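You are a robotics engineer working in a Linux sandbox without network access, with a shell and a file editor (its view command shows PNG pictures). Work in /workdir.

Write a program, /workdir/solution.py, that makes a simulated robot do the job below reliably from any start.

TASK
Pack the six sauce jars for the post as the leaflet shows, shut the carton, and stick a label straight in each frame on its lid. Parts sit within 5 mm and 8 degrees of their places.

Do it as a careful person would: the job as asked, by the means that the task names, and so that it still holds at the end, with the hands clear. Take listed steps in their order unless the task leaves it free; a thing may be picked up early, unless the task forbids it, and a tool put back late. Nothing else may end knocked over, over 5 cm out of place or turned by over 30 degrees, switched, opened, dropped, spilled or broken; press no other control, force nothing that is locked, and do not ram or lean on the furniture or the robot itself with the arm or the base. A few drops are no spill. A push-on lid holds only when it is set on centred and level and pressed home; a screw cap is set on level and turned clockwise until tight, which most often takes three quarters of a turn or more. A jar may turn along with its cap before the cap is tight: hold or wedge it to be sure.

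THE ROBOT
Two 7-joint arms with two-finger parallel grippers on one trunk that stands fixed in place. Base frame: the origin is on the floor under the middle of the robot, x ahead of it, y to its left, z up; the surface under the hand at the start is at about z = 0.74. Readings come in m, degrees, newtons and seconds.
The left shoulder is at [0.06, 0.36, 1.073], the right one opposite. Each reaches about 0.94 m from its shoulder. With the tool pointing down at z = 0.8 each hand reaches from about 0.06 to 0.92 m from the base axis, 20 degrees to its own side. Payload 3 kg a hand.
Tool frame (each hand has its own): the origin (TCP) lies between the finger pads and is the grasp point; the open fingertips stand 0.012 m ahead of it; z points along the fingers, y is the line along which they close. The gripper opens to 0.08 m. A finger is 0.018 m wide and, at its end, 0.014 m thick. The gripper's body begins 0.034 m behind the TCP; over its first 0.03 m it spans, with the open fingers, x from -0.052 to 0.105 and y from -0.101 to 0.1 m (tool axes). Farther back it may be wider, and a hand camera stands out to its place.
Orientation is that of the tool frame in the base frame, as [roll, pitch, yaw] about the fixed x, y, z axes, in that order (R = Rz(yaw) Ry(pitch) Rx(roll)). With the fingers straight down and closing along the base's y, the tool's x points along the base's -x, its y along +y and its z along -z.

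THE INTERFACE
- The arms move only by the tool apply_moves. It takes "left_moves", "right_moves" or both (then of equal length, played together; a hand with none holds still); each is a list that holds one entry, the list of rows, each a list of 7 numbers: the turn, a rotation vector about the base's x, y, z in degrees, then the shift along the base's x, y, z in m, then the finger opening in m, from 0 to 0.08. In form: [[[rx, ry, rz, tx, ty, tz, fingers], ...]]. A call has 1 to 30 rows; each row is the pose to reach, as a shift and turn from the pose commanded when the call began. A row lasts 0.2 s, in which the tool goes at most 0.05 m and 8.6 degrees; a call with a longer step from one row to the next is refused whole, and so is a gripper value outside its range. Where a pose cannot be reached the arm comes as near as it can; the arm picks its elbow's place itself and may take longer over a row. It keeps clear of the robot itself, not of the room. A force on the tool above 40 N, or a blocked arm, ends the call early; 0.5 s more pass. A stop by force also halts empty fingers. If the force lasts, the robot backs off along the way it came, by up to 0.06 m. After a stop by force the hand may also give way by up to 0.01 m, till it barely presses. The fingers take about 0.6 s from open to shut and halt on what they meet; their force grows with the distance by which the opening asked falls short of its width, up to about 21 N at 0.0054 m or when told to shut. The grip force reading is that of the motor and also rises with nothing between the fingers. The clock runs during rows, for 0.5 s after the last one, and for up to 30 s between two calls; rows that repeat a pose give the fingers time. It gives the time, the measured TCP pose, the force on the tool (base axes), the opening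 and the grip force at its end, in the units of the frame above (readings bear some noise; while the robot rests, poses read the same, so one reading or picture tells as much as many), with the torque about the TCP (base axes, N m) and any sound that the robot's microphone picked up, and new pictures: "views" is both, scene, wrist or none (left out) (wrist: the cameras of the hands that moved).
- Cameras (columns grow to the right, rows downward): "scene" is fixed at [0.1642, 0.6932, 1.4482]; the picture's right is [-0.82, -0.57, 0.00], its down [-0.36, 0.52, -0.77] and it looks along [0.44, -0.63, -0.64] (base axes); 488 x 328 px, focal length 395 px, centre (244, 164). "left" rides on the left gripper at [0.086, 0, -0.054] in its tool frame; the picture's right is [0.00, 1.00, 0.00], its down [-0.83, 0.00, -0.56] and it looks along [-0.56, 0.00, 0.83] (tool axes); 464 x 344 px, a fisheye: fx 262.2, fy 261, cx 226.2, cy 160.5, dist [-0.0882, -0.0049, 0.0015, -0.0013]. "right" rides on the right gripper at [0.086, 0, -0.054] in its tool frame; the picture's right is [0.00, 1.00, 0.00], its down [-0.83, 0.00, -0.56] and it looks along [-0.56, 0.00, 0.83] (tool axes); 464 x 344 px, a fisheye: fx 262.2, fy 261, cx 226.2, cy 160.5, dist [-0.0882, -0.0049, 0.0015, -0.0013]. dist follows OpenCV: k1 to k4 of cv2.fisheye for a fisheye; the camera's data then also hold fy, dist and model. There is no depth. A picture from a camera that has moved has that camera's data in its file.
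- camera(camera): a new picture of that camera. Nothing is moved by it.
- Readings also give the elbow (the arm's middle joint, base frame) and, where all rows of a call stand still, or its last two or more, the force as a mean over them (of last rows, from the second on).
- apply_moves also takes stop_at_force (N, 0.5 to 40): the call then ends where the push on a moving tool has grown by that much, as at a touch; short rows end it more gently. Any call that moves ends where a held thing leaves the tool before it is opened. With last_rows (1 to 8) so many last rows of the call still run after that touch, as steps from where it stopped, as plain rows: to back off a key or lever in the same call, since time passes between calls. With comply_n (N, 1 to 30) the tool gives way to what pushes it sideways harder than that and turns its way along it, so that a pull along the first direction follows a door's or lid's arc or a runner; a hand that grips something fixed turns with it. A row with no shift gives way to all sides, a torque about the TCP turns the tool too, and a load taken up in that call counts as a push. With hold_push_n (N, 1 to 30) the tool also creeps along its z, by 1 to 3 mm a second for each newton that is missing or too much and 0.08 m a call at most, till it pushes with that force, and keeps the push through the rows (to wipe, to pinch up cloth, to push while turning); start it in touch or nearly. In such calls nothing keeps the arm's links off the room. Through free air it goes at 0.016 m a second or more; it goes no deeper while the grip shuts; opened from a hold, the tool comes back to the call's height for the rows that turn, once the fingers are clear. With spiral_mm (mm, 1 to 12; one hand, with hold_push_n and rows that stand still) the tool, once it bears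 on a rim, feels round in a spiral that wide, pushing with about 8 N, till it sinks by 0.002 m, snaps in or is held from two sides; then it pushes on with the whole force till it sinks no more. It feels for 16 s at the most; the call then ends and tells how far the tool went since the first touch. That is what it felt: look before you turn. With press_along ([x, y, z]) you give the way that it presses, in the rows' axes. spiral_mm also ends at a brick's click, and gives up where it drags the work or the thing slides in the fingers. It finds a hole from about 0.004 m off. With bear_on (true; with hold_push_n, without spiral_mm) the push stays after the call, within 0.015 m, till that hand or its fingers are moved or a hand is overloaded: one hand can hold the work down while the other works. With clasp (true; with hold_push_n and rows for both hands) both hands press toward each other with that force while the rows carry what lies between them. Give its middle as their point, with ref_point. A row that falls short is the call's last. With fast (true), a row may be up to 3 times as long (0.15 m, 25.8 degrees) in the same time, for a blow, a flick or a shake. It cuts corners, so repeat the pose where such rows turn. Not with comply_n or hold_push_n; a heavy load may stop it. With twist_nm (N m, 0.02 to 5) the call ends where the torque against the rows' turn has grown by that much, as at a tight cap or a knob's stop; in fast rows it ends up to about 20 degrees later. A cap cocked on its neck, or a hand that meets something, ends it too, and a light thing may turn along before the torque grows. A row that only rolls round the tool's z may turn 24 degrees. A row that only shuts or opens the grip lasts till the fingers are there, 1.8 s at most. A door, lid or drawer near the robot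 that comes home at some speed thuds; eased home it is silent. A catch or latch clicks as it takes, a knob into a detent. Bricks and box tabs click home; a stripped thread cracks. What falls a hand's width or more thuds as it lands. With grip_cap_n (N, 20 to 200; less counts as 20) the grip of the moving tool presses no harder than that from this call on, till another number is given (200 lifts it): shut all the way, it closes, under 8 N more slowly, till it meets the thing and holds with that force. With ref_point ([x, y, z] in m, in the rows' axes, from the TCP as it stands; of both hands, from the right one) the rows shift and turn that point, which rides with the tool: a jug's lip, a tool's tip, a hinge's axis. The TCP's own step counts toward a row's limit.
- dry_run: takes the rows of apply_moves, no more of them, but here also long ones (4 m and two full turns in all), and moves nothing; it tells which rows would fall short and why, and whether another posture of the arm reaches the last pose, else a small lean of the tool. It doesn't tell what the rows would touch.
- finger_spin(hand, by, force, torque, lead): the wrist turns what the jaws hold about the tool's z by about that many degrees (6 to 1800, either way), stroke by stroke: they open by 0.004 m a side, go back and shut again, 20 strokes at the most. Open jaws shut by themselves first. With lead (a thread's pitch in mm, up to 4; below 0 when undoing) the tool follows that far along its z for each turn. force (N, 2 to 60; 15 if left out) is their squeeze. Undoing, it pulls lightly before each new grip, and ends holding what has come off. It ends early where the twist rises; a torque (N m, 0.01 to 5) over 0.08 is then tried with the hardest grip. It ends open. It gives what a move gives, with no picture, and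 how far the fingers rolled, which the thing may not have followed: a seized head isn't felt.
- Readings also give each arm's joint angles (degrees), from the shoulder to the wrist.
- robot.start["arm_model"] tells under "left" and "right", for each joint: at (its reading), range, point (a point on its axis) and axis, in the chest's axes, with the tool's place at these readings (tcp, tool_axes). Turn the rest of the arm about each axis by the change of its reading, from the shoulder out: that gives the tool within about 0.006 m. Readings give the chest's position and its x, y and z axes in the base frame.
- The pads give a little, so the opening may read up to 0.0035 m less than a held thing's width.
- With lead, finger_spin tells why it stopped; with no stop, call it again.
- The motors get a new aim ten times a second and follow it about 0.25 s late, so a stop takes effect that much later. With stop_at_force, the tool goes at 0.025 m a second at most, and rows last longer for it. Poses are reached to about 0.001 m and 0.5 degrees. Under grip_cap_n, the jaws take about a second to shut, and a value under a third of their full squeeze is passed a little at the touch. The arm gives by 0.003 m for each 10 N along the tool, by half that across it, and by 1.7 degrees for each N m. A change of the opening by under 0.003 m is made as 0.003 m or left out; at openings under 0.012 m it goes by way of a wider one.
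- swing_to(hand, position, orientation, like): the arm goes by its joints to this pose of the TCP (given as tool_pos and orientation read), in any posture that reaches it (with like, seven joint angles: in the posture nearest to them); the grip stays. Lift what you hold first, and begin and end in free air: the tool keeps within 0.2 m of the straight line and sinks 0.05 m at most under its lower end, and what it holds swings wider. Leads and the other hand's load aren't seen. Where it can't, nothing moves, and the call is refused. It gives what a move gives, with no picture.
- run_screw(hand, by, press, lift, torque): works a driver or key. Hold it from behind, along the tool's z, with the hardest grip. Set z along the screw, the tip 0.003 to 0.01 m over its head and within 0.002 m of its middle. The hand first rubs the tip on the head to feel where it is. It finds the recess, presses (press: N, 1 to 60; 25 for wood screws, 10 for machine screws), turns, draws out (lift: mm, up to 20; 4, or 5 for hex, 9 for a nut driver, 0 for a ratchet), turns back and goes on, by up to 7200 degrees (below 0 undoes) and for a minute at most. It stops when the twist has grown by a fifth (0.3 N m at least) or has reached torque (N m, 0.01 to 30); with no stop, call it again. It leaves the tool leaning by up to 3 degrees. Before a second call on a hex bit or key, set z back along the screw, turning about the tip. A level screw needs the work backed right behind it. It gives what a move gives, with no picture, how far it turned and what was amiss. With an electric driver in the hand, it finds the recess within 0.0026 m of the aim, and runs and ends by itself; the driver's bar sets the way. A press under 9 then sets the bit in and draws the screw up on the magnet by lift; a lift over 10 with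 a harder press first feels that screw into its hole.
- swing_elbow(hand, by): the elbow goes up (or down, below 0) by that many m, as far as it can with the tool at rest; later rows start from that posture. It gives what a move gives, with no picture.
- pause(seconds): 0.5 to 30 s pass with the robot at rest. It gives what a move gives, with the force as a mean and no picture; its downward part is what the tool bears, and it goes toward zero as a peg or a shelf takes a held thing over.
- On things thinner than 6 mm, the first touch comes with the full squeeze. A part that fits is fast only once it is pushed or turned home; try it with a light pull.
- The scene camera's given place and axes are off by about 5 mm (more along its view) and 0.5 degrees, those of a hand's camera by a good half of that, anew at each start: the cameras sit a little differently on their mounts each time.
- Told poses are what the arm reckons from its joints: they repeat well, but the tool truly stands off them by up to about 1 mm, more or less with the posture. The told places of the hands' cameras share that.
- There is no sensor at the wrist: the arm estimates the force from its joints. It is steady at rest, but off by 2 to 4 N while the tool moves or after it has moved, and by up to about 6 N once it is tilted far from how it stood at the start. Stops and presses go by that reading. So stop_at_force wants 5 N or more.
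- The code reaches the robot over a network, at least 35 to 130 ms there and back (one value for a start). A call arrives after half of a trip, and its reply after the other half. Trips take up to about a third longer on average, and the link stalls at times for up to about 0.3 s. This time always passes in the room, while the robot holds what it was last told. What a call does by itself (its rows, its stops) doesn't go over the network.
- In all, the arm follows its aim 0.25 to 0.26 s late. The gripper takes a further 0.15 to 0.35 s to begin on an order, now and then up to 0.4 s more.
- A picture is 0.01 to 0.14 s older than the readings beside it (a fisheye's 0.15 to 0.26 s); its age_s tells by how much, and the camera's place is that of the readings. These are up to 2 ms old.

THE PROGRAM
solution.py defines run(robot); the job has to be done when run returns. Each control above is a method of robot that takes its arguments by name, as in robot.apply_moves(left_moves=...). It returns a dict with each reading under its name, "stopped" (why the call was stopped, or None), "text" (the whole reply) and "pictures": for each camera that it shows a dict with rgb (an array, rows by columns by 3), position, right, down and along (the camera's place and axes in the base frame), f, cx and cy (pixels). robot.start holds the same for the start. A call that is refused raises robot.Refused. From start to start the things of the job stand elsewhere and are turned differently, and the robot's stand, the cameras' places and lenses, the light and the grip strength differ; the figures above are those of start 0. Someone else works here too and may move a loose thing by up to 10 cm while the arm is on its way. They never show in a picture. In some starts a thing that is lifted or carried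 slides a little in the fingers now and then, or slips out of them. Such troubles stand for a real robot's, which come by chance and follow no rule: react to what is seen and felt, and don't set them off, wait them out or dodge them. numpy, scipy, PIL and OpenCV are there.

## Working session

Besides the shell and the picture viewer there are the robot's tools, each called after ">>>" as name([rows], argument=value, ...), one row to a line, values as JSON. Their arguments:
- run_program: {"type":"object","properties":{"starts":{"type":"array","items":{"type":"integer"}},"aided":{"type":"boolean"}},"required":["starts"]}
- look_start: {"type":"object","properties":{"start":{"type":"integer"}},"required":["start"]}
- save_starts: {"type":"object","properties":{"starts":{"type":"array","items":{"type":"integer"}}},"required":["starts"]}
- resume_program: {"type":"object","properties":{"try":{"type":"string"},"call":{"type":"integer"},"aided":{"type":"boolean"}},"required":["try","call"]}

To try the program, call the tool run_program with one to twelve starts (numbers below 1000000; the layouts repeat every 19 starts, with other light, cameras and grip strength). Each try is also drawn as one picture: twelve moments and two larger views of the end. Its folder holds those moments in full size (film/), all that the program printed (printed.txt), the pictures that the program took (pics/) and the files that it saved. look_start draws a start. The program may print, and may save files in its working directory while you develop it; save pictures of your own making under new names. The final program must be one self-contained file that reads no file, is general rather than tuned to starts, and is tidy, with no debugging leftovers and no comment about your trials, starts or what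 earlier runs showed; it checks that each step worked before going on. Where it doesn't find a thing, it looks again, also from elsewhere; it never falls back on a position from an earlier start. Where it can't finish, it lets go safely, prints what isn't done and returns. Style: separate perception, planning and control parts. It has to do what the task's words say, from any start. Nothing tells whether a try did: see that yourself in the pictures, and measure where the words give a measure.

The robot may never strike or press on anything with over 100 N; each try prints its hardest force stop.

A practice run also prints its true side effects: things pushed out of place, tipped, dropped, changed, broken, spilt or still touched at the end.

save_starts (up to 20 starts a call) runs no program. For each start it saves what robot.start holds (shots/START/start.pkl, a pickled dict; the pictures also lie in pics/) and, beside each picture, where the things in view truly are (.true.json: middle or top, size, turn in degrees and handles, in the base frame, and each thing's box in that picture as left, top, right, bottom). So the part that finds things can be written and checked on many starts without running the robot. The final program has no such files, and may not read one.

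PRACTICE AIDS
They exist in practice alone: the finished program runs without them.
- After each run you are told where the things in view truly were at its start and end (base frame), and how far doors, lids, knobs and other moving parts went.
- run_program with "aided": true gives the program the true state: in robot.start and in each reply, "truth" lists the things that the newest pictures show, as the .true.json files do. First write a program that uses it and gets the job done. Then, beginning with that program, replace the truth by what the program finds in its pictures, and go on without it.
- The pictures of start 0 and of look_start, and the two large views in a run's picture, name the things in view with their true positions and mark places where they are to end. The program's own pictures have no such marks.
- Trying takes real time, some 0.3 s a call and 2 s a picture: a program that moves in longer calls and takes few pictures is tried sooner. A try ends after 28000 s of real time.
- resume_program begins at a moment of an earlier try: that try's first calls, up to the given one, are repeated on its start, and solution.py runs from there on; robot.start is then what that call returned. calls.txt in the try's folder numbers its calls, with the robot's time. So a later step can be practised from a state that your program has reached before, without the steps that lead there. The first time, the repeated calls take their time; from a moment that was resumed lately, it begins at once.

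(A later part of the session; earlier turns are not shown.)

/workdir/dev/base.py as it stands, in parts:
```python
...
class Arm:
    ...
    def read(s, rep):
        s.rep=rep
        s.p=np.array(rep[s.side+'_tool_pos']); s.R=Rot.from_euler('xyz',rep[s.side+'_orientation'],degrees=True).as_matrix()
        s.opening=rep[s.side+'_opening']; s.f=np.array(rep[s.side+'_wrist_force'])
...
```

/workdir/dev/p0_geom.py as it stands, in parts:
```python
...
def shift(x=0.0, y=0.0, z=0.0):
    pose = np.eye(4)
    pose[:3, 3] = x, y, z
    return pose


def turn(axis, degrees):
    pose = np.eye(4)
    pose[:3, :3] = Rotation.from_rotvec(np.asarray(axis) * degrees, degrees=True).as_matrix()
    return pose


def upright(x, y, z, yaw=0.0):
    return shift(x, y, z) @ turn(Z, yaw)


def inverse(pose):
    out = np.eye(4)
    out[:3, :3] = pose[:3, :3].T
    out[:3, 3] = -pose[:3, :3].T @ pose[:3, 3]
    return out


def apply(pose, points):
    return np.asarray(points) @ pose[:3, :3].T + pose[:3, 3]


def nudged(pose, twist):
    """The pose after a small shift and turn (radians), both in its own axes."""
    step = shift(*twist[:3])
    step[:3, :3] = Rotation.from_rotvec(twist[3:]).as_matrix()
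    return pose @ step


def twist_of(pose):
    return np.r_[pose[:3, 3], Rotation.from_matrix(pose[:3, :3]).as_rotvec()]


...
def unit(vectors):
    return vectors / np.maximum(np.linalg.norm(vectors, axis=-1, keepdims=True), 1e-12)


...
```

View /workdir/tmp/a.png

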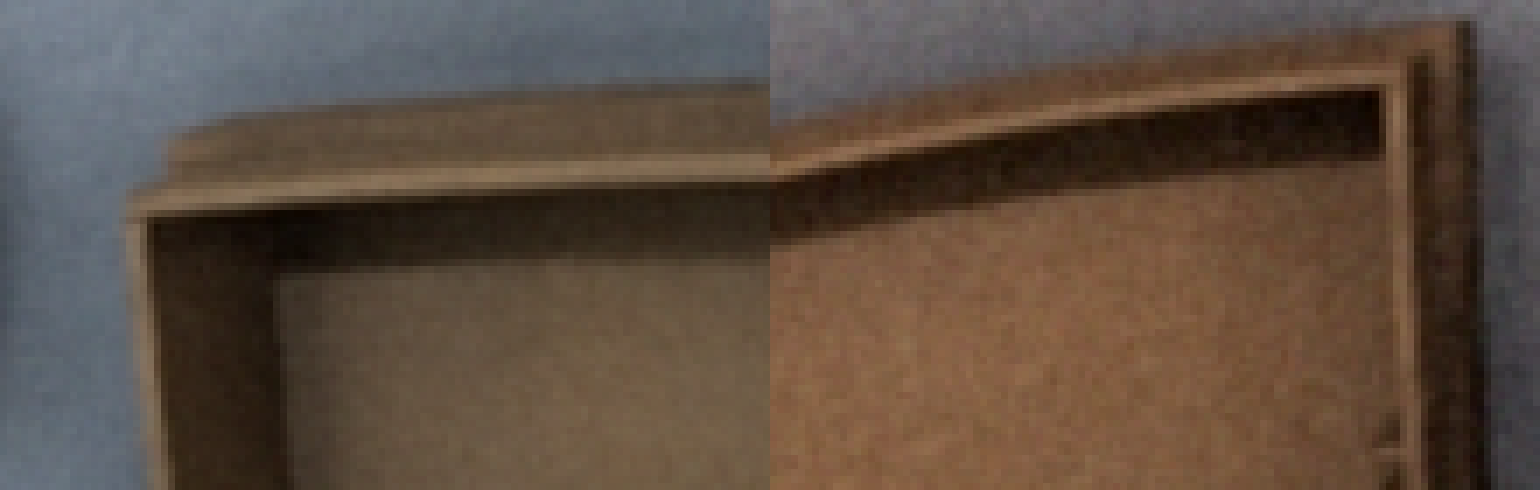

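```bash
cd /workdir; cat > dev/p1_view.py <<'EOF'
# ---------------------------------------------------------------------------
# Perception 1: pictures, and fitting models of known things to their edges
# ---------------------------------------------------------------------------

def hand_blocks(opening, margin=0.0):
    """The gripper as boxes (middle, half size) in the tool frame."""
    blocks = [((0, 0, -70 * MM), (31 * MM, 104 * MM, 36 * MM))]
    for side in (-1, 1):
        y = opening / 2
        blocks.append(((0, side * (y + 7 * MM), 1 * MM), (9 * MM, 7.5 * MM, 11 * MM)))
        blocks.append(((0, side * (y + 12 * MM), -15 * MM), (10.5 * MM, 10 * MM, 7 * MM)))
        blocks.append(((0, side * (y + 16 * MM), -28 * MM), (10.5 * MM, 11 * MM, 7 * MM)))
    return [(np.array(middle), np.array(half) + margin) for middle, half in blocks]


def crosses_box(eye, points, middle, half):
    """Which of the sight lines from the eye to the points pass through a box."""
    way = points - eye
    way = np.where(np.abs(way) < 1e-9, 1e-9, way)
    low, high = (middle - half - eye) / way, (middle + half - eye) / way
    enter, leave = np.minimum(low, high).max(axis=-1), np.maximum(low, high).min(axis=-1)
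    return (enter < leave) & (enter < 1) & (leave > 0)


def crosses_drum(eye, points, radius, bottom, top):
    """Which of the sight lines pass through a cylinder round the z axis."""
    way = points - eye
    a = np.maximum((way[..., :2] ** 2).sum(axis=-1), 1e-12)
    b = way[..., :2] @ eye[:2]
    root = np.sqrt(np.maximum(b * b - a * (eye[:2] @ eye[:2] - radius ** 2), 0))
    rise = np.where(np.abs(way[..., 2]) < 1e-9, 1e-9, way[..., 2])
    low, high = (bottom - eye[2]) / rise, (top - eye[2]) / rise
    enter = np.maximum((-b - root) / a, np.minimum(low, high))
    leave = np.minimum((-b + root) / a, np.maximum(low, high))
    return (enter < leave) & (enter < 1) & (leave > 0)


class Mount:
    """How far a hand camera truly sits from its told place."""

    def __init__(self):
        self.pose = np.eye(4)


class View:
    """One picture of a hand camera, balanced so that the bench is grey."""

    LENS_RADIUS = 252
    TINTS = {"light": (0.30, 0.45, 0.25), "brown": (1, 0, -1), "gold": (0.3, 0.9, -1.2),
             "red": (1, -1, 0), "pink": (1.3, -1.4, 0.1), "dark": (-0.30, -0.45, -0.25)}

    def __init__(self, picture, tool, opening, mount):
        axes = np.column_stack([picture["right"], picture["down"], picture["along"]])
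        self.told = shift(*picture["position"])
        self.told[:3, :3] = Rotation.from_matrix(axes).as_matrix()
        self.tool, self.opening, self.mount = tool, opening, mount
        self.focal = np.array([picture["f"], picture.get("fy", picture["f"])])
        self.centre = np.array([picture["cx"], picture["cy"]]) - 0.5
        self.bend = np.r_[1.0, picture.get("dist", np.zeros(4))]
        raw = picture["rgb"].astype(np.float32)
        self.size = raw.shape[1::-1]
        self.grid = np.stack(np.meshgrid(*map(np.arange, self.size)), axis=-1).astype(float)
        self.open = self._open_pixels()
        self.rgb = raw / self._bench_colour(raw)
        self.layers = {}

    @property
    def pose(self):
        return self.told @ self.mount.pose

    @property
    def eye(self):
        return self.pose[:3, 3]

    def _open_pixels(self):
        """Pixels inside the lens circle that do not show the hand itself."""
        coarse = self.grid[::2, ::2]
        to_tool = inverse(self.tool)
        eye, far = apply(to_tool, self.eye), apply(to_tool, self.eye + self.rays(coarse))
        free = np.linalg.norm(coarse - self.centre, axis=-1) < self.LENS_RADIUS
        for middle, half in hand_blocks(self.opening, 2.5 * MM):
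            free &= ~crosses_box(eye, far, middle, half)
        free[[0, -1], :] = free[:, [0, -1]] = False
        return cv2.resize(free.astype(np.uint8), self.size, interpolation=cv2.INTER_NEAREST) > 0

    def _bench_colour(self, raw):
        """The bench is the bluest of the large, fairly bright areas."""
        pixels = cv2.blur(raw, (5, 5))[self.open][::7] + 1
        pixels = pixels[pixels.sum(axis=1) > 0.7 * np.median(pixels.sum(axis=1))]
        warmth = pixels[:, 0] / pixels[:, 2]
        low, high = np.percentile(warmth, [4, 22])
        return np.median(pixels[(warmth >= low) & (warmth <= high)], axis=0).astype(np.float32)

    def layer(self, tint):
        if tint not in self.layers:
            self.layers[tint] = self.rgb @ np.float32(self.TINTS[tint])
        return self.layers[tint]

    def project(self, points):
        local = apply(inverse(self.pose), points)
        across = np.maximum(np.hypot(local[..., 0], local[..., 1]), 1e-9)
        angle = np.minimum(np.arctan2(across, local[..., 2]), 1.5)
        radius = angle * np.polyval(self.bend[::-1], angle ** 2)
        return self.centre + self.focal * local[..., :2] * (radius / across)[..., None]

    def rays(self, pixels):
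        flat = (np.asarray(pixels, float) - self.centre) / self.focal
        radius = np.maximum(np.linalg.norm(flat, axis=-1), 1e-9)
        angles = np.linspace(0, 1.5, 300)
        angle = np.interp(radius, angles * np.polyval(self.bend[::-1], angles ** 2), angles)
        local = np.concatenate([flat * (np.sin(angle) / radius)[..., None], np.cos(angle)[..., None]], axis=-1)
        return local @ self.pose[:3, :3].T

    def onto_level(self, pixels, z):
        rays = self.rays(pixels)
        return self.eye + rays * ((z - self.eye[2]) / np.minimum(rays[..., 2:], -1e-3))

    def shows(self, pixels):
        column = np.clip(np.rint(pixels[..., 0]).astype(int), 0, self.size[0] - 1)
        row = np.clip(np.rint(pixels[..., 1]).astype(int), 0, self.size[1] - 1)
        return self.open[row, column]

    @staticmethod
    def sample(layer, pixels):
        return ndimage.map_coordinates(layer, [pixels[..., 1], pixels[..., 0]], order=1, mode="nearest")


class Shape:
    """A model of a thing: marks along its edges, and solids that block the sight.

    A mark has a place, the edge's direction, a direction towards the side on which
    its tint is stronger, and the radius of the rod whose outline it is (or zero).
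    """

    def __init__(self):
        self.points, self.tangents, self.inward = np.zeros((3, 0, 3))
        self.radii, self.tints = np.zeros(0), np.zeros(0, dtype="U12")
        self.boxes, self.drums = [], []

    def marks(self, points, tangents, inward, tint, radius=0.0):
        count = len(points)
        self.points = np.vstack([self.points, points])
        self.tangents = np.vstack([self.tangents, np.broadcast_to(tangents, (count, 3))])
        self.inward = np.vstack([self.inward, np.broadcast_to(inward, (count, 3))])
        self.radii = np.r_[self.radii, np.full(count, radius)]
        self.tints = np.r_[self.tints, [tint] * count]

    def line(self, start, end, inward, tint, count, radius=0.0):
        start, end = np.array(start, float), np.array(end, float)
        shares = (np.arange(count)[:, None] + 1.0) / (count + 1)
        self.marks(start + shares * (end - start), unit(end - start), inward, tint, radius)

    def rectangle(self, half_x, half_y, z, tint, counts, sense=1, x=0.0, y=0.0):
        for side in (-1, 1):
            self.line((x - half_x, y + side * half_y, z), (x + half_x, y + side * half_y, z),
                      -sense * side * Y, tint, counts[0])
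            self.line((x + side * half_x, y - half_y, z), (x + side * half_x, y + half_y, z),
                      -sense * side * X, tint, counts[1])

    def circle(self, radius, z, tint, count, sense=1, x=0.0, y=0.0, rod=0.0):
        angles = np.linspace(0, 2 * np.pi, count, endpoint=False)
        outward = np.column_stack([np.cos(angles), np.sin(angles), 0 * angles])
        self.marks(outward * radius + (x, y, z), np.cross(Z, outward), -sense * outward, tint, rod)

    def box(self, low, high):
        low, high = np.array(low, float), np.array(high, float)
        self.boxes.append(((low + high) / 2, np.abs(high - low) / 2))

    def blocks(self, eye, points, margin):
        hidden = np.zeros(points.shape[:-1], bool)
        for middle, half in self.boxes:
            hidden |= crosses_box(eye, points, middle, np.maximum(half + margin, 1e-5))
        for radius, bottom, top in self.drums:
            hidden |= crosses_drum(eye, points, radius + margin, bottom - margin, top + margin)
        return hidden


class Thing:
    """A shape at a pose, with how well the pictures bore that pose out (0 to 1)."""

    def __init__(self, shape, pose):
        self.shape, self.pose, self.support, self.marks_seen = shape, pose, 0.0, 0

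    @property
    def place(self):
        return self.pose[:3, 3]

    def hides(self, eye, points, margin):
        to_local = inverse(self.pose)
        return self.shape.blocks(apply(to_local, eye), apply(to_local, points), margin)

    def outline(self, view, others=()):
        """The marks in sight: their places, pixels, picture normals and tints."""
        shape, axes = self.shape, self.pose[:3, :3]
        points, tangents = apply(self.pose, shape.points), shape.tangents @ axes.T
        sight = unit(points - view.eye)
        across = np.cross(tangents, sight)
        broad = np.linalg.norm(across, axis=1) > 0.3
        across = unit(across)
        facing = (across * (shape.inward @ axes.T)).sum(axis=1)
        across *= np.where(shape.radii != 0, np.sign(shape.radii), np.sign(facing))[:, None]
        points = points - across * np.abs(shape.radii)[:, None]
        pixels = view.project(points)
        along = unit(view.project(points + tangents * MM) - pixels)
        normals = np.column_stack([-along[:, 1], along[:, 0]])
        normals *= np.sign(((view.project(points + across * MM) - pixels) * normals).sum(axis=1))[:, None]
        seen = broad & view.shows(pixels) & ((np.abs(facing) > 0.1) | (shape.radii != 0))
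        seen &= ~self.hides(view.eye, points, -0.3 * MM)
        for other in others:
            if other is not self:
                seen &= ~other.hides(view.eye, points - 2 * MM * sight, 1.0 * MM)
        return points[seen], pixels[seen], normals[seen], shape.tints[seen]


def edge_profiles(view, pixels, normals, tints, reach):
    """How strongly each mark's edge shows at offsets along its normal."""
    offsets = np.arange(-reach - 1.0, reach + 1.01, 0.5)
    along = np.column_stack([normals[:, 1], -normals[:, 0]])
    spots = (pixels[:, None, None] + offsets[:, None, None] * normals[:, None, None]
             + np.array([-1.0, 0.0, 1.0])[:, None] * along[:, None, None])
    light = view.sample(view.layer("light"), spots).mean(axis=2)
    strength = np.zeros((len(pixels), len(offsets) - 2))
    for tint in np.unique(tints):
        rows = tints == tint
        for name in tint.split("|"):
            if name == "line":
                profile = light[rows]
                padded = np.pad(profile, ((0, 0), (3, 3)), mode="edge")
                value = (np.minimum(padded[:, :-6], padded[:, 6:]) - profile)[:, 1:-1] * 2
            else:
                profile = view.sample(view.layer(name), spots[rows]).mean(axis=2)
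                value = profile[:, 2:] - profile[:, :-2]
            strength[rows] = np.maximum(strength[rows], value)
    return offsets[1:-1], strength / (light.mean(axis=1, keepdims=True) + 0.3)


def find_edges(view, pixels, normals, tints, reach):
    """For each mark: the offset in pixels to its edge, and a weight from 0 to 1."""
    offsets, strength = edge_profiles(view, pixels, normals, tints, reach)
    left, middle, right = strength[:, :-2], strength[:, 1:-1], strength[:, 2:]
    peaks = np.where((middle >= left) & (middle > right), middle, 0)
    best = np.argmax(np.sqrt(peaks) * np.exp(-0.5 * (offsets[1:-1] / reach) ** 2), axis=1)
    rows = np.arange(len(pixels))
    a, b, c = left[rows, best], middle[rows, best], right[rows, best]
    offset = offsets[1:-1][best] + 0.5 * np.clip((c - a) / np.maximum(2 * (2 * b - a - c), 1e-6), -0.5, 0.5)
    return offset, np.clip((peaks[rows, best] - 0.015) / 0.045, 0, 1)


def edge_equations(thing, view, others, reach):
    """Offsets of the edges, weights, and their rates with the thing's and the camera's twist."""
    points, pixels, normals, tints = thing.outline(view, others)
    if len(points) == 0:
        return np.zeros(0), np.zeros(0), np.zeros((0, 6)), np.zeros((0, 6))
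    offset, weight = find_edges(view, pixels, normals, tints, reach)
    rate = np.column_stack([((view.project(points + axis * 1e-4) - pixels) * normals).sum(axis=1) / 1e-4
                            for axis in (X, Y, Z)])

    def by_twist(pose):
        return np.hstack([rate @ pose[:3, :3], np.cross(points - pose[:3, 3], rate) @ pose[:3, :3]])

    return offset, weight, by_twist(thing.pose), -by_twist(view.pose)


def spread(x, y, z, roll, pitch, yaw):
    """How far a pose may stray, in mm and degrees about its own axes."""
    return np.maximum(np.r_[np.array([x, y, z]) * MM, np.radians([roll, pitch, yaw])], 1e-6)


ON_BENCH = spread(30, 30, 0, 0, 0, 20)
MOUNT_SPREAD = spread(3, 3, 3, 0.3, 0.3, 0.3)
ARM_SPREAD = spread(0.3, 0.3, 0.3, 0.04, 0.04, 0.04)
EDGE_NOISE = 1.0        # pixels; generous, since neighbouring marks err alike


def fit(things, views, freedom=ON_BENCH, others=(), reaches=(6, 4, 3, 2, 1.5, 1.5), mounts=()):
    """Move the things (and the given camera mounts) until their edges match the pictures."""
    bodies = list(things) + list(mounts)
    homes = [thing.pose.copy() for thing in things] + [np.eye(4)] * len(mounts)
    spreads = np.concatenate([np.broadcast_to(freedom, (len(things), 6)).ravel()] + [MOUNT_SPREAD] * len(mounts))
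    size = 6 * len(bodies)
    for reach in reaches:
        strayed = np.concatenate([twist_of(inverse(home) @ body.pose) for home, body in zip(homes, bodies)])
        matrix, pull = np.diag(spreads ** -2.0), -strayed / spreads ** 2
        agreed, seen = np.zeros((2, len(things)))
        for view in views:
            own, own_pull = np.zeros((size + 6, size + 6)), np.zeros(size + 6)
            for index, thing in enumerate(things):
                offset, weight, by_thing, by_camera = edge_equations(thing, view, [*things, *others], reach)
                agreed[index] += ((weight > 0.2) & (np.abs(offset) < 1.0)).sum()
                seen[index] += len(offset)
                rows = np.zeros((len(offset), size + 6))
                rows[:, 6 * index:6 * index + 6], rows[:, size:] = by_thing, by_camera
                if view.mount in mounts:
                    column = 6 * bodies.index(view.mount)
                    rows[:, column:column + 6] = by_camera
                weight = weight / (1 + (offset / (0.45 * reach)) ** 2) / EDGE_NOISE ** 2
                own += rows.T @ (rows * weight[:, None])
                own_pull += rows.T @ (offset * weight)
            # Each picture has a small pose error of its own, which is solved away here.
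            gain = own[:size, size:] @ np.linalg.inv(own[size:, size:] + np.diag(ARM_SPREAD ** -2.0))
            matrix += own[:size, :size] - gain @ own[size:, :size]
            pull += own_pull[:size] - gain @ own_pull[size:]
        for body, step in zip(bodies, np.linalg.solve(matrix, pull).reshape(-1, 6)):
            body.pose = nudged(body.pose, step)
    for thing, good, count in zip(things, agreed, seen):
        thing.support, thing.marks_seen = good / max(count, 1), int(count)

EOF
cat > dev/tools.py <<'EOF'
import pickle, glob, os, sys, json
def load_parts(*names):
    return '\n'.join(open(f'/workdir/dev/{n}.py').read() for n in names)
def draw(view, things, others=(), scale=3, crop=True, pad=25):
    im=np.clip(view.rgb*110,0,255).astype(np.uint8)[...,::-1].copy()
    im[~view.open]//=2
    im=cv2.resize(im,None,fx=scale,fy=scale,interpolation=cv2.INTER_CUBIC)
    allp=[]
    for t in things:
        P,px,n,tints=t.outline(view,[*things,*others])
        if not len(P): continue
        off,w=find_edges(view,px,n,tints,1.5); allp.append(px)
        for p,o,ww in zip(px,off,w):
            col=(0,255,0) if (ww>0.2 and abs(o)<1) else (0,0,255)
            cv2.circle(im,tuple(np.rint(((p+0.5)*scale-0.5)*16).astype(int)),16,col,-1,cv2.LINE_AA,4)
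    if crop and allp:
        a=np.vstack(allp); lo=np.maximum(a.min(0)-pad,0).astype(int)*scale; hi=(a.max(0)+pad).astype(int)*scale
        im=im[lo[1]:hi[1],lo[0]:hi[0]]
    return im[::-1,::-1].copy()
def sheet(ims,out,width=1500):
    rows=[];cur=[];w=0
    for im in ims:
        if cur and w+im.shape[1]>width: rows.append(cur);cur=[];w=0
        cur.append(im);w+=im.shape[1]
    rows.append(cur)
    W=max(sum(i.shape[1] for i in r) for r in rows)
    o=[]
    for r in rows:
        H=max(i.shape[0] for i in r)
        row=np.hstack([np.pad(i,((0,H-i.shape[0]),(0,0),(0,0))) for i in r])
        o.append(np.pad(row,((0,2),(0,W-row.shape[1]),(0,0))))
    cv2.imwrite(out,np.vstack(o))
CAM_IN_TOOL=np.eye(4); _a=np.radians(34.3)
CAM_IN_TOOL[:3,:3]=np.column_stack([[0,1,0],[-np.cos(_a),0,-np.sin(_a)],[-np.sin(_a),0,np.cos(_a)]]); CAM_IN_TOOL[:3,3]=[0.0863,0,-0.0545]
def view_of(pic,mount,opening=0.08):
    T=shift(*pic['position']); T[:3,:3]=Rotation.from_matrix(np.column_stack([pic['right'],pic['down'],pic['along']])).as_matrix()
    return View(pic,T@inverse(CAM_IN_TOOL),opening,mount)
def desc(T): 
    e=Rotation.from_matrix(T[:3,:3]).as_euler('xyz',degrees=True)
    return '[%.1f %.1f %.1f | %.2f %.2f %.2f]'%(*(T[:3,3]*1000),*e)
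def measure(make,params,pose,views,freedom,iters=(5,3,3,2,2,1.5,1.5,1.5),sig=3.0,fixed=()):
    """fit the shape's parameters (mm) and its pose"""
    names=[k for k in params if k not in fixed]; p0=dict(params); params=dict(params)
    th=Thing(make(**params),pose); home=pose.copy()
    for reach in iters:
        A=np.diag(np.r_[freedom**-2.0,np.full(len(names),sig**-2.0)]); b=-np.r_[twist_of(inverse(home)@th.pose)/freedom**2,[(params[k]-p0[k])/sig**2 for k in names]]
        res=[]
        for v in views:
            P,px,n,tints=th.outline(v)
            if not len(P): continue
            off,w,Jt,Jc=edge_equations(th,v,[],reach)
            # index of visible marks
            full=apply(th.pose,th.shape.points)
            s0=th.shape; tints0=s0.tints.copy(); s0.tints=np.array([str(i) for i in range(len(full))]); idx=th.outline(v)[3].astype(int); s0.tints=tints0
            J=[]
            for k in names:
                s=make(**{**params,k:params[k]+0.1}); d=apply(th.pose,s.points)[idx]-full[idx]
                dr=(np.abs(s.radii)-np.abs(s0.radii))[idx]
                rate=Jt[:,:3]@th.pose[:3,:3].T
                J.append(((rate*d).sum(1)-np.linalg.norm(rate,axis=1)*dr)/0.1)
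            J=np.hstack([Jt,np.array(J).T.reshape(len(Jt),-1)]); w=w/(1+(off/(0.45*reach))**2)
            A+=J.T@(J*w[:,None]); b+=J.T@(off*w); res.append(off[w>0.1])
        x=np.linalg.solve(A,b); th.pose=nudged(th.pose,x[:6])
        for k,dv in zip(names,x[6:]): params[k]+=dv
        th.shape=make(**params)
    res=np.concatenate(res); sd=np.sqrt(np.diag(np.linalg.inv(A)))[6:]
    print(desc(th.pose),{k:(round(params[k],2),round(s,2)) for k,s in zip(names,sd)},'rms',res.std().round(2),len(res))
    return th
EOF
cat > dev/t2.py <<'EOF'
exec(open('dev/tools.py').read()); exec(load_parts('p0_geom','p1_view','tools'))
s=pickle.load(open('shots/0/start.pkl','rb'))
for side in ('left','right'):
    T=shift(*s[side+'_tool_pos']); T[:3,:3]=Rotation.from_euler('xyz',s[side+'_orientation'],degrees=True).as_matrix()
    v=View(s['pictures'][side],T,0.08,Mount()); print(desc(inverse(T)@v.told), desc(CAM_IN_TOOL))
log=pickle.load(open('runs/004_start0/log.pkl','rb'))
M={'left':Mount(),'right':Mount()}
V={k:view_of(r['pictures'][c],M[c]) for k,r in log.items() for c in r['pictures']}
def pad(L=172,W=120,r=13,d=26):
    s=Shape(); s.rectangle(L/2*MM,W/2*MM,10*MM,'light',(30,22))
    for y in (-d,d): s.circle(r*MM,10*MM,'light',20,-1,y=y*MM)
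    return s
pv=[V[k] for k in V if 'pad' in k]
p=Thing(pad(),upright(0.455,0.018,0.74,-100))
fit([p],pv,mounts=list(M.values()),reaches=(8,6,4,3,2,1.5,1.5)); print(desc(p.pose),p.support,[desc(m.pose) for m in M.values()])
p=measure(pad,dict(L=172,W=120,r=13,d=26),p.pose,pv,spread(30,30,3,0,0,20))
fit([p],pv,mounts=list(M.values()),reaches=(3,2,1.5,1.5)); print(desc(p.pose),p.support,[desc(m.pose) for m in M.values()])
p=measure(pad,dict(L=172,W=120,r=13,d=26),p.pose,pv,spread(30,30,3,0,0,20))
for v in pv:
    q=Thing(p.shape,p.pose); fit([q],[v],spread(30,30,10,3,3,20)); print(desc(q.pose),q.support)
sheet([draw(v,[p],crop=False,scale=2) for v in pv[1:3]],'tmp/a.png',2000)
EOF
python3 dev/t2.py
```

```text
Traceback (most recent call last):
  File "/workdir/dev/t2.py", line 1, in <module>
    exec(open('dev/tools.py').read()); exec(load_parts('p0_geom','p1_view','tools'))
    ~~~~^^^^^^^^^^^^^^^^^^^^^^^^^^^^^
  File "<string>", line 33, in <module>
NameError: name 'np' is not defined
```

View /workdir/tmp/a.png

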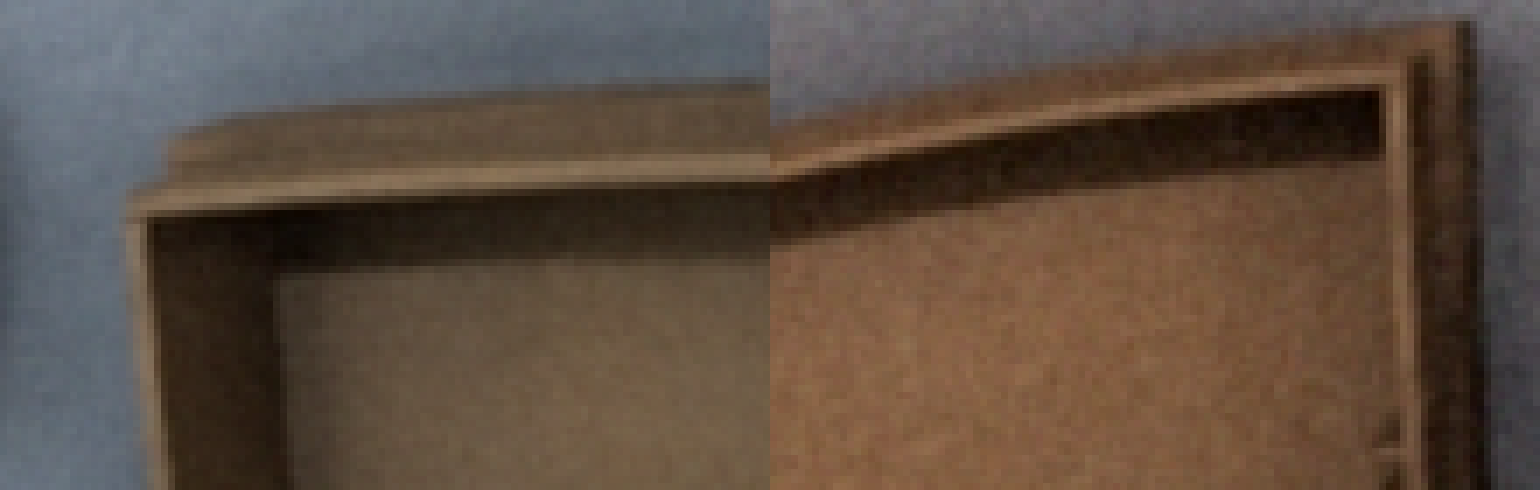

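```bash
cd /workdir; cat > dev/env.py <<'EOF'
import os
for _n in ('p0_geom','p1_view','p2_things','p3_plan','p4_control','p5_job','tools'):
    _f=f'/workdir/dev/{_n}.py'
    if os.path.exists(_f): exec(compile(open(_f).read(),_f,'exec'))
EOF
sed -i '1s/.*/exec(open("dev\/env.py").read())/' dev/t2.py; python3 dev/t2.py
```

```text
[86.6 0.0 -55.0 | -34.33 0.04 89.98] [86.3 0.0 -54.5 | -34.30 0.00 90.00]
[85.6 0.4 -53.3 | -34.28 0.04 90.00] [86.3 0.0 -54.5 | -34.30 0.00 90.00]
[455.6 18.5 740.0 | 0.00 0.00 -100.36] 0.7725694444444444 ['[1.2 2.4 -1.0 | -0.24 -0.17 -0.13]', '[-1.4 -0.4 -3.3 | 0.21 -0.02 0.06]']
[455.6 18.5 740.0 | 0.00 0.00 -100.35] {'L': (np.float64(171.87), np.float64(0.13)), 'W': (np.float64(120.11), np.float64(0.11)), 'r': (np.float64(13.86), np.float64(0.05)), 'd': (np.float64(31.04), np.float64(0.07))} rms 0.35 1152
[455.6 18.5 740.0 | 0.00 0.00 -100.35] 1.0 ['[1.5 2.4 -1.0 | -0.23 -0.22 -0.15]', '[-1.3 -0.1 -3.3 | 0.28 -0.04 0.04]']
[455.6 18.5 740.0 | 0.00 0.00 -100.35] {'L': (np.float64(171.84), np.float64(0.13)), 'W': (np.float64(120.08), np.float64(0.11)), 'r': (np.float64(13.86), np.float64(0.05)), 'd': (np.float64(31.03), np.float64(0.07))} rms 0.35 1152
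[455.4 18.5 739.8 | -0.05 0.09 -100.28] 1.0
[455.4 18.6 740.2 | 0.01 0.22 -100.36] 1.0
[455.4 18.4 740.1 | 0.05 0.15 -100.32] 1.0
[455.4 18.5 739.9 | 0.11 0.03 -100.37] 1.0
[455.4 18.8 740.2 | 0.16 0.02 -100.38] 1.0
[456.2 18.7 739.9 | 0.14 0.00 -100.34] 1.0
[455.8 18.4 740.0 | 0.22 0.02 -100.32] 1.0
[456.0 18.1 739.9 | 0.27 0.13 -100.41] 1.0
```

```bash
cd /workdir; cat > dev/t3.py <<'EOF'
exec(open("dev/env.py").read())
np.set_printoptions(legacy='1.25')
log=pickle.load(open('runs/004_start0/log.pkl','rb')); log0=pickle.load(open('runs/003_start0/log.pkl','rb'))
log.update({'o_'+k:v for k,v in log0.items()})
M={'left':Mount(),'right':Mount()}
V={k:view_of(r['pictures'][c],M[c]) for k,r in log.items() for c in r['pictures']}
def pad(L=172,W=120,r=14,d=31):
    s=Shape(); s.rectangle(L/2*MM,W/2*MM,10*MM,'light',(30,22))
    for y in (-d,d): s.circle(r*MM,10*MM,'light',20,-1,y=y*MM)
    return s
pv=[V[k] for k in V if 'pad' in k]
p=Thing(pad(),upright(0.455,0.018,0.74,-100))
fit([p],pv,mounts=list(M.values()),reaches=(8,6,4,3,2,1.5,1.5,1.5)); print(desc(p.pose),p.support,[desc(m.pose) for m in M.values()])
def carton(Lo=192,Wo=130,Li=186,Wi=124,H=46,Ls=200,Ws=138,Hs=22,Hs0=0,gi=2.2,go=5.2,gx=87,gh=44):
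    s=Shape()
    s.rectangle(Lo/2*MM,Wo/2*MM,H*MM,'brown',(30,22))
    s.rectangle(Li/2*MM,Wi/2*MM,H*MM,'light',(30,22),-1)
    s.rectangle(Ls/2*MM,Ws/2*MM,Hs*MM,'brown',(30,22))
    s.rectangle(Ls/2*MM,Ws/2*MM,Hs0*MM,'brown',(30,22),1)
    s.inward[-104:]=Z
    s.box(np.array([-Lo/2,-Wo/2,0])*MM,np.array([Lo/2,Wo/2,H])*MM)
    s.box(np.array([-Ls/2,-Ws/2,0])*MM,np.array([Ls/2,Ws/2,Hs])*MM)
    return s
cv=[V[k] for k in V if 'car' in k or k in('g1','g2','back','front')]
P=dict(Lo=192,Wo=130,Li=186,Wi=124,H=46,Ls=200,Ws=138,Hs=22,Hs0=0)
c=measure(carton,P,upright(0.654,-0.001,0.74,-90),cv,ON_BENCH)
ims=[draw(V[k],[c],scale=3) for k in ('car50','front')]
def lid(L=200,W=138,H=72,fx=53,fw=62,fl=90,hh=98,hr=6,hl=40,Lb=200,Wb=138):
    s=Shape()
    s.rectangle(L/2*MM,W/2*MM,H*MM,'brown',(30,22))
    s.rectangle(Lb/2*MM,Wb/2*MM,0,'brown',(30,22)); s.inward[-104:]=Z
    for x in (-fx,fx): s.rectangle(fw/2*MM,fl/2*MM,H*MM,'line',(10,14),x=x*MM)
    for r in (-hr,hr): s.line((0,-0.03,hh*MM),(0,0.03,hh*MM),X,'red',12,r*MM)
    for y in (-hl,hl):
        for r in (-hr,hr): s.line((0,y*MM,(H+1)*MM),(0,y*MM,(H+14)*MM),X,'red',4,r*MM)
    s.box(np.array([-L/2,-W/2,0])*MM,np.array([L/2,W/2,H])*MM)
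    return s
lv=[V[k] for k in V if 'lid' in k or k in('labside','o_div2','o_div3','o_div')]
P=dict(L=200,W=138,H=72,fx=53,fw=62,fl=90,hh=96,hr=6,hl=44,Lb=200,Wb=138)
l=measure(lid,P,upright(0.659,0.279,0.74,-98),lv,ON_BENCH,iters=(10,8,6,5,4,3,3,2,2,1.5,1.5),sig=6)
ims+=[draw(V[k],[l],scale=3) for k in ('lid-60','labside')]
sheet(ims,'tmp/a.png',1900)
pickle.dump({k:m.pose for k,m in M.items()},open('tmp/mounts0.pkl','wb'))
EOF
python3 dev/t3.py
```

```text
[455.6 18.5 740.0 | 0.00 0.00 -100.33] 0.9984567901234568 ['[1.6 2.5 -1.0 | -0.22 -0.25 -0.17]', '[-1.3 -0.1 -3.4 | 0.28 -0.02 0.02]']
[654.6 -0.3 740.0 | 0.00 0.00 -90.34] {'Lo': (191.8, 0.13), 'Wo': (129.76, 0.11), 'Li': (185.78, 0.12), 'Wi': (123.9, 0.1), 'H': (46.33, 0.07), 'Ls': (199.97, 0.25), 'Ws': (138.38, 0.23), 'Hs': (21.92, 0.63), 'Hs0': (1.73, 0.23)} rms 0.41 2099
[659.3 280.5 740.0 | 0.00 0.00 -98.14] {'L': (199.46, 0.15), 'W': (137.93, 0.12), 'H': (67.47, 0.06), 'fx': (54.89, 0.06), 'fw': (64.12, 0.12), 'fl': (97.35, 0.13), 'hh': (94.66, 0.19), 'hr': (5.07, 0.07), 'hl': (42.88, 0.23), 'Lb': (199.99, 6.0), 'Wb': (137.14, 0.27)} rms 0.43 1681
```

View /workdir/tmp/a.png

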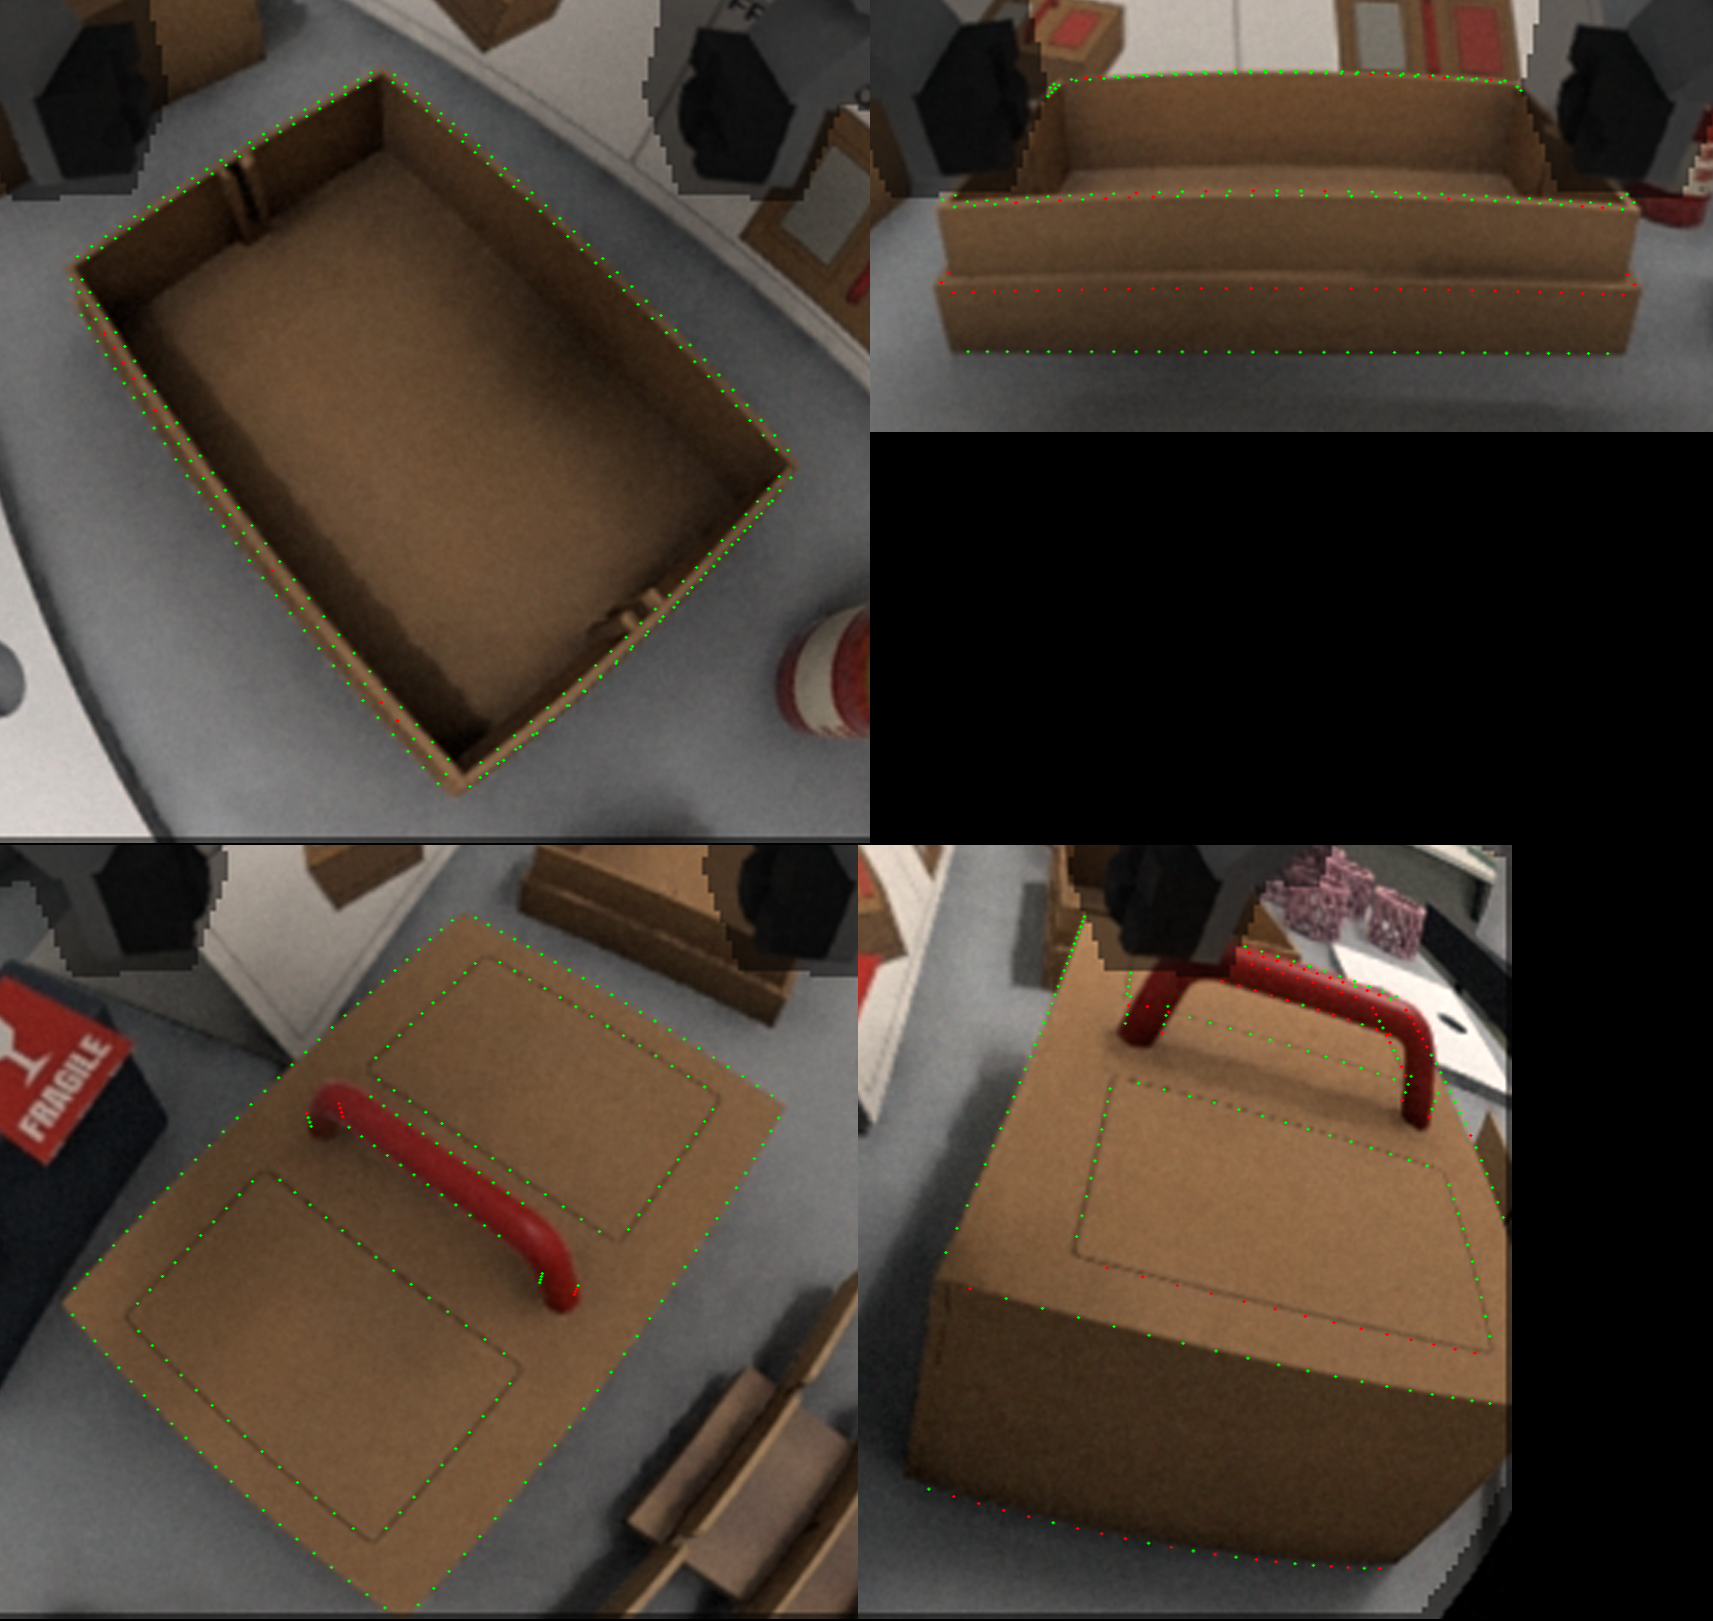

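```bash
cd /workdir; cat > dev/d0.py <<'EOF'
exec(open("dev/env.py").read())
np.set_printoptions(legacy='1.25',suppress=True,precision=4)
log=pickle.load(open('runs/004_start0/log.pkl','rb')); log0=pickle.load(open('runs/003_start0/log.pkl','rb'))
log.update({'o_'+k:v for k,v in log0.items()})
M={'left':Mount(),'right':Mount()}
for k,p in pickle.load(open('tmp/mounts0.pkl','rb')).items(): M[k].pose=p
V={k:view_of(r['pictures'][c],M[c]) for k,r in log.items() for c in r['pictures']}
def ortho(v,T,xr,yr,res=0.25):
    xs=np.arange(xr[0],xr[1],res)*MM; ys=np.arange(yr[1],yr[0],-res)*MM
    g=np.stack([*np.meshgrid(xs,ys),np.zeros((len(ys),len(xs)))],-1)
    px=v.project(apply(T,g)).astype(np.float32)
    im=cv2.remap(v.rgb,px[...,0],px[...,1],cv2.INTER_CUBIC)
    im=np.clip(im*230/np.percentile(im,99),0,255).astype(np.uint8)[...,::-1].copy()
    for x in range(int(np.ceil(xr[0]/10))*10,int(xr[1]),10):
        u=int((x-xr[0])/res); cv2.line(im,(u,0),(u,8),(0,255,255),1); 
        if res<0.3 or x%50==0: cv2.putText(im,str(x),(u-8,20),0,0.35,(0,255,255),1)
    for y in range(int(np.ceil(yr[0]/10))*10,int(yr[1]),10):
        u=int((yr[1]-y)/res); cv2.line(im,(0,u),(8,u),(0,255,255),1); 
        if res<0.3 or y%50==0: cv2.putText(im,str(y),(10,u+4),0,0.35,(0,255,255),1)
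    return im
def tri(*obs):
    """obs: (view, col, row) in the 2x flipped montage tile"""
    A=np.zeros((3,3));b=np.zeros(3)
    for v,c,r,s in obs:
        px=np.array([463-((c+0.5)/s-0.5),343-((r+0.5)/s-0.5)]); d=V[v].rays(px); P=np.eye(3)-np.outer(d,d); A+=P;b+=P@V[v].eye
    return np.linalg.solve(A,b)
EOF
cat > dev/t4.py <<'EOF'
exec(open("dev/d0.py").read())
print('red far right',tri(('o_lab',1374-928,993-688,2),('o_lab2',445,368,2),('lab-60',913-644,750-477,1.4*1932/1947)))
print('red near right',tri(('o_lab',1381-928,1193-688,2),('o_lab2',446,518,2),('lab-60',1079-644,820-477,1.4*1932/1947)))
print('red near left',tri(('o_lab',1226-928,1192-688,2),('o_lab2',246,512,2),('lab-60',1034-644,930-477,1.4*1932/1947)))
print('white near left',tri(('o_lab',1046-928,1180-688,2),('o_lab2',50,483,2),('labside',384,566,2)))
print('white near right',tri(('o_lab',1148-928,1188-688,2),('o_lab2',153,502,2),('labside',454,379,2)))
print('white far right',tri(('o_lab',1182-928,1004-688,2),('o_lab2',239,370,2),('labside',184,341,2)))
print('leaflet TL',tri(('o_leafA',184,249,2),('o_leafB',984-928,273,2)))
print('leaflet TR',tri(('o_leafA',826,243,2),('o_leafC',678,757-688,2)))
print('leaflet BL',tri(('o_leafD',1129-928,1304-688,2),('o_carton',100,309,2),('o_lab',1514-928,1263-688,2)))
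print('leaflet BR',tri(('o_leafD',1775-928,1247-688,2),('o_carton',785,247,2),('o_leafC',713,1254-688,2)))
print('block near right bottom',tri(('o_lab',1404-928,1196-688,2),('o_lab2',477,625,2)))
print('block far right top',tri(('o_lab',1397-928,981-688,2),('o_lab2',469,364,2)))
def divider(L=184,T=3,H=34):
    s=Shape()
    for side in (-1,1):
        s.line((-L/2*MM,side*T/2*MM,H*MM),(L/2*MM,side*T/2*MM,H*MM),-side*Y,'brown',30)
        for y in (-1,1): s.line((side*L/2*MM,y*T/2*MM,0),(side*L/2*MM,y*T/2*MM,H*MM),-side*X,'brown',6)
    s.box(np.array([-L/2,-T/2,0])*MM,np.array([L/2,T/2,H])*MM)
    return s
dv=[V[k] for k in V if 'div' in k]
ds=[]
for L,x,y in ((184,.535,.299),(122,.493,.307),(122,.452,.315)):
    d=Thing(divider(L),upright(x,y,0.747,-101)); fit([d],dv,spread(30,30,3,3,3,20)); print(desc(d.pose),d.support); ds.append(d)
    measure(divider,dict(L=L,T=3,H=34),d.pose,dv,spread(30,30,0.1,3,3,20))
ims=[ortho(V['o_div2'],ds[0].pose@shift(0,-0.0015,0)@turn(X,90),(-100,10),(-10,40),0.16),ortho(V['o_div2'],ds[2].pose@shift(0,-0.0015,0)@turn(X,90),(-70,40),(-10,40),0.16)]
C=upright(0.6546,-0.0003,0.74,-90.34)
ims+=[ortho(V['g2'],C@shift(0,0,0.046),(75,105),(-20,20),0.1),ortho(V['g1'],C@shift(0.087,0,0)@turn(Z,-90)@turn(X,90),(-20,20),(-2,52),0.12),ortho(V['front'],C@shift(0,-0.069,0)@turn(X,90),(40,110),(-5,50),0.14)]
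ims+=[ortho(V['div-101'],ds[1].pose@shift(0,0,0.010),(-60,60),(-70,70),0.28)]
sheet(ims,'tmp/a.png',1700)
EOF
python3 dev/t4.py
```

```text
red far right [0.8489 0.2926 0.826 ]
red near right [0.769  0.2879 0.8254]
red near left [0.7657 0.3379 0.8262]
white near left [0.7606 0.4175 0.8262]
white near right [0.7638 0.3678 0.8263]
white far right [0.8438 0.3724 0.8269]
leaflet TL [0.9063 0.2443 1.007 ]
leaflet TR [ 0.9548 -0.1751  1.0072]
leaflet BL [0.7592 0.2304 0.7444]
leaflet BR [ 0.8    -0.188   0.7381]
block near right bottom [0.7941 0.2807 0.7458]
block far right top [0.856  0.2838 0.8245]
[535.8 299.3 747.2 | 2.01 0.15 -101.32] 0.896551724137931
[535.3 299.5 747.1 | 1.49 0.08 -101.34] {'L': (183.13, 0.41), 'T': (3.2, 0.09), 'H': (34.31, 0.18)} rms 0.43 515
[494.7 307.6 747.5 | 2.20 0.02 -101.35] 0.9314814814814815
[494.0 307.7 747.4 | 1.13 -0.06 -101.37] {'L': (120.72, 0.36), 'T': (3.14, 0.07), 'H': (34.19, 0.15)} rms 0.46 534
[452.8 315.7 747.5 | 0.99 0.01 -101.31] 0.9090909090909091
[452.6 316.2 747.5 | 0.49 0.06 -101.32] {'L': (119.73, 0.49), 'T': (3.12, 0.07), 'H': (34.24, 0.14)} rms 0.52 522
```

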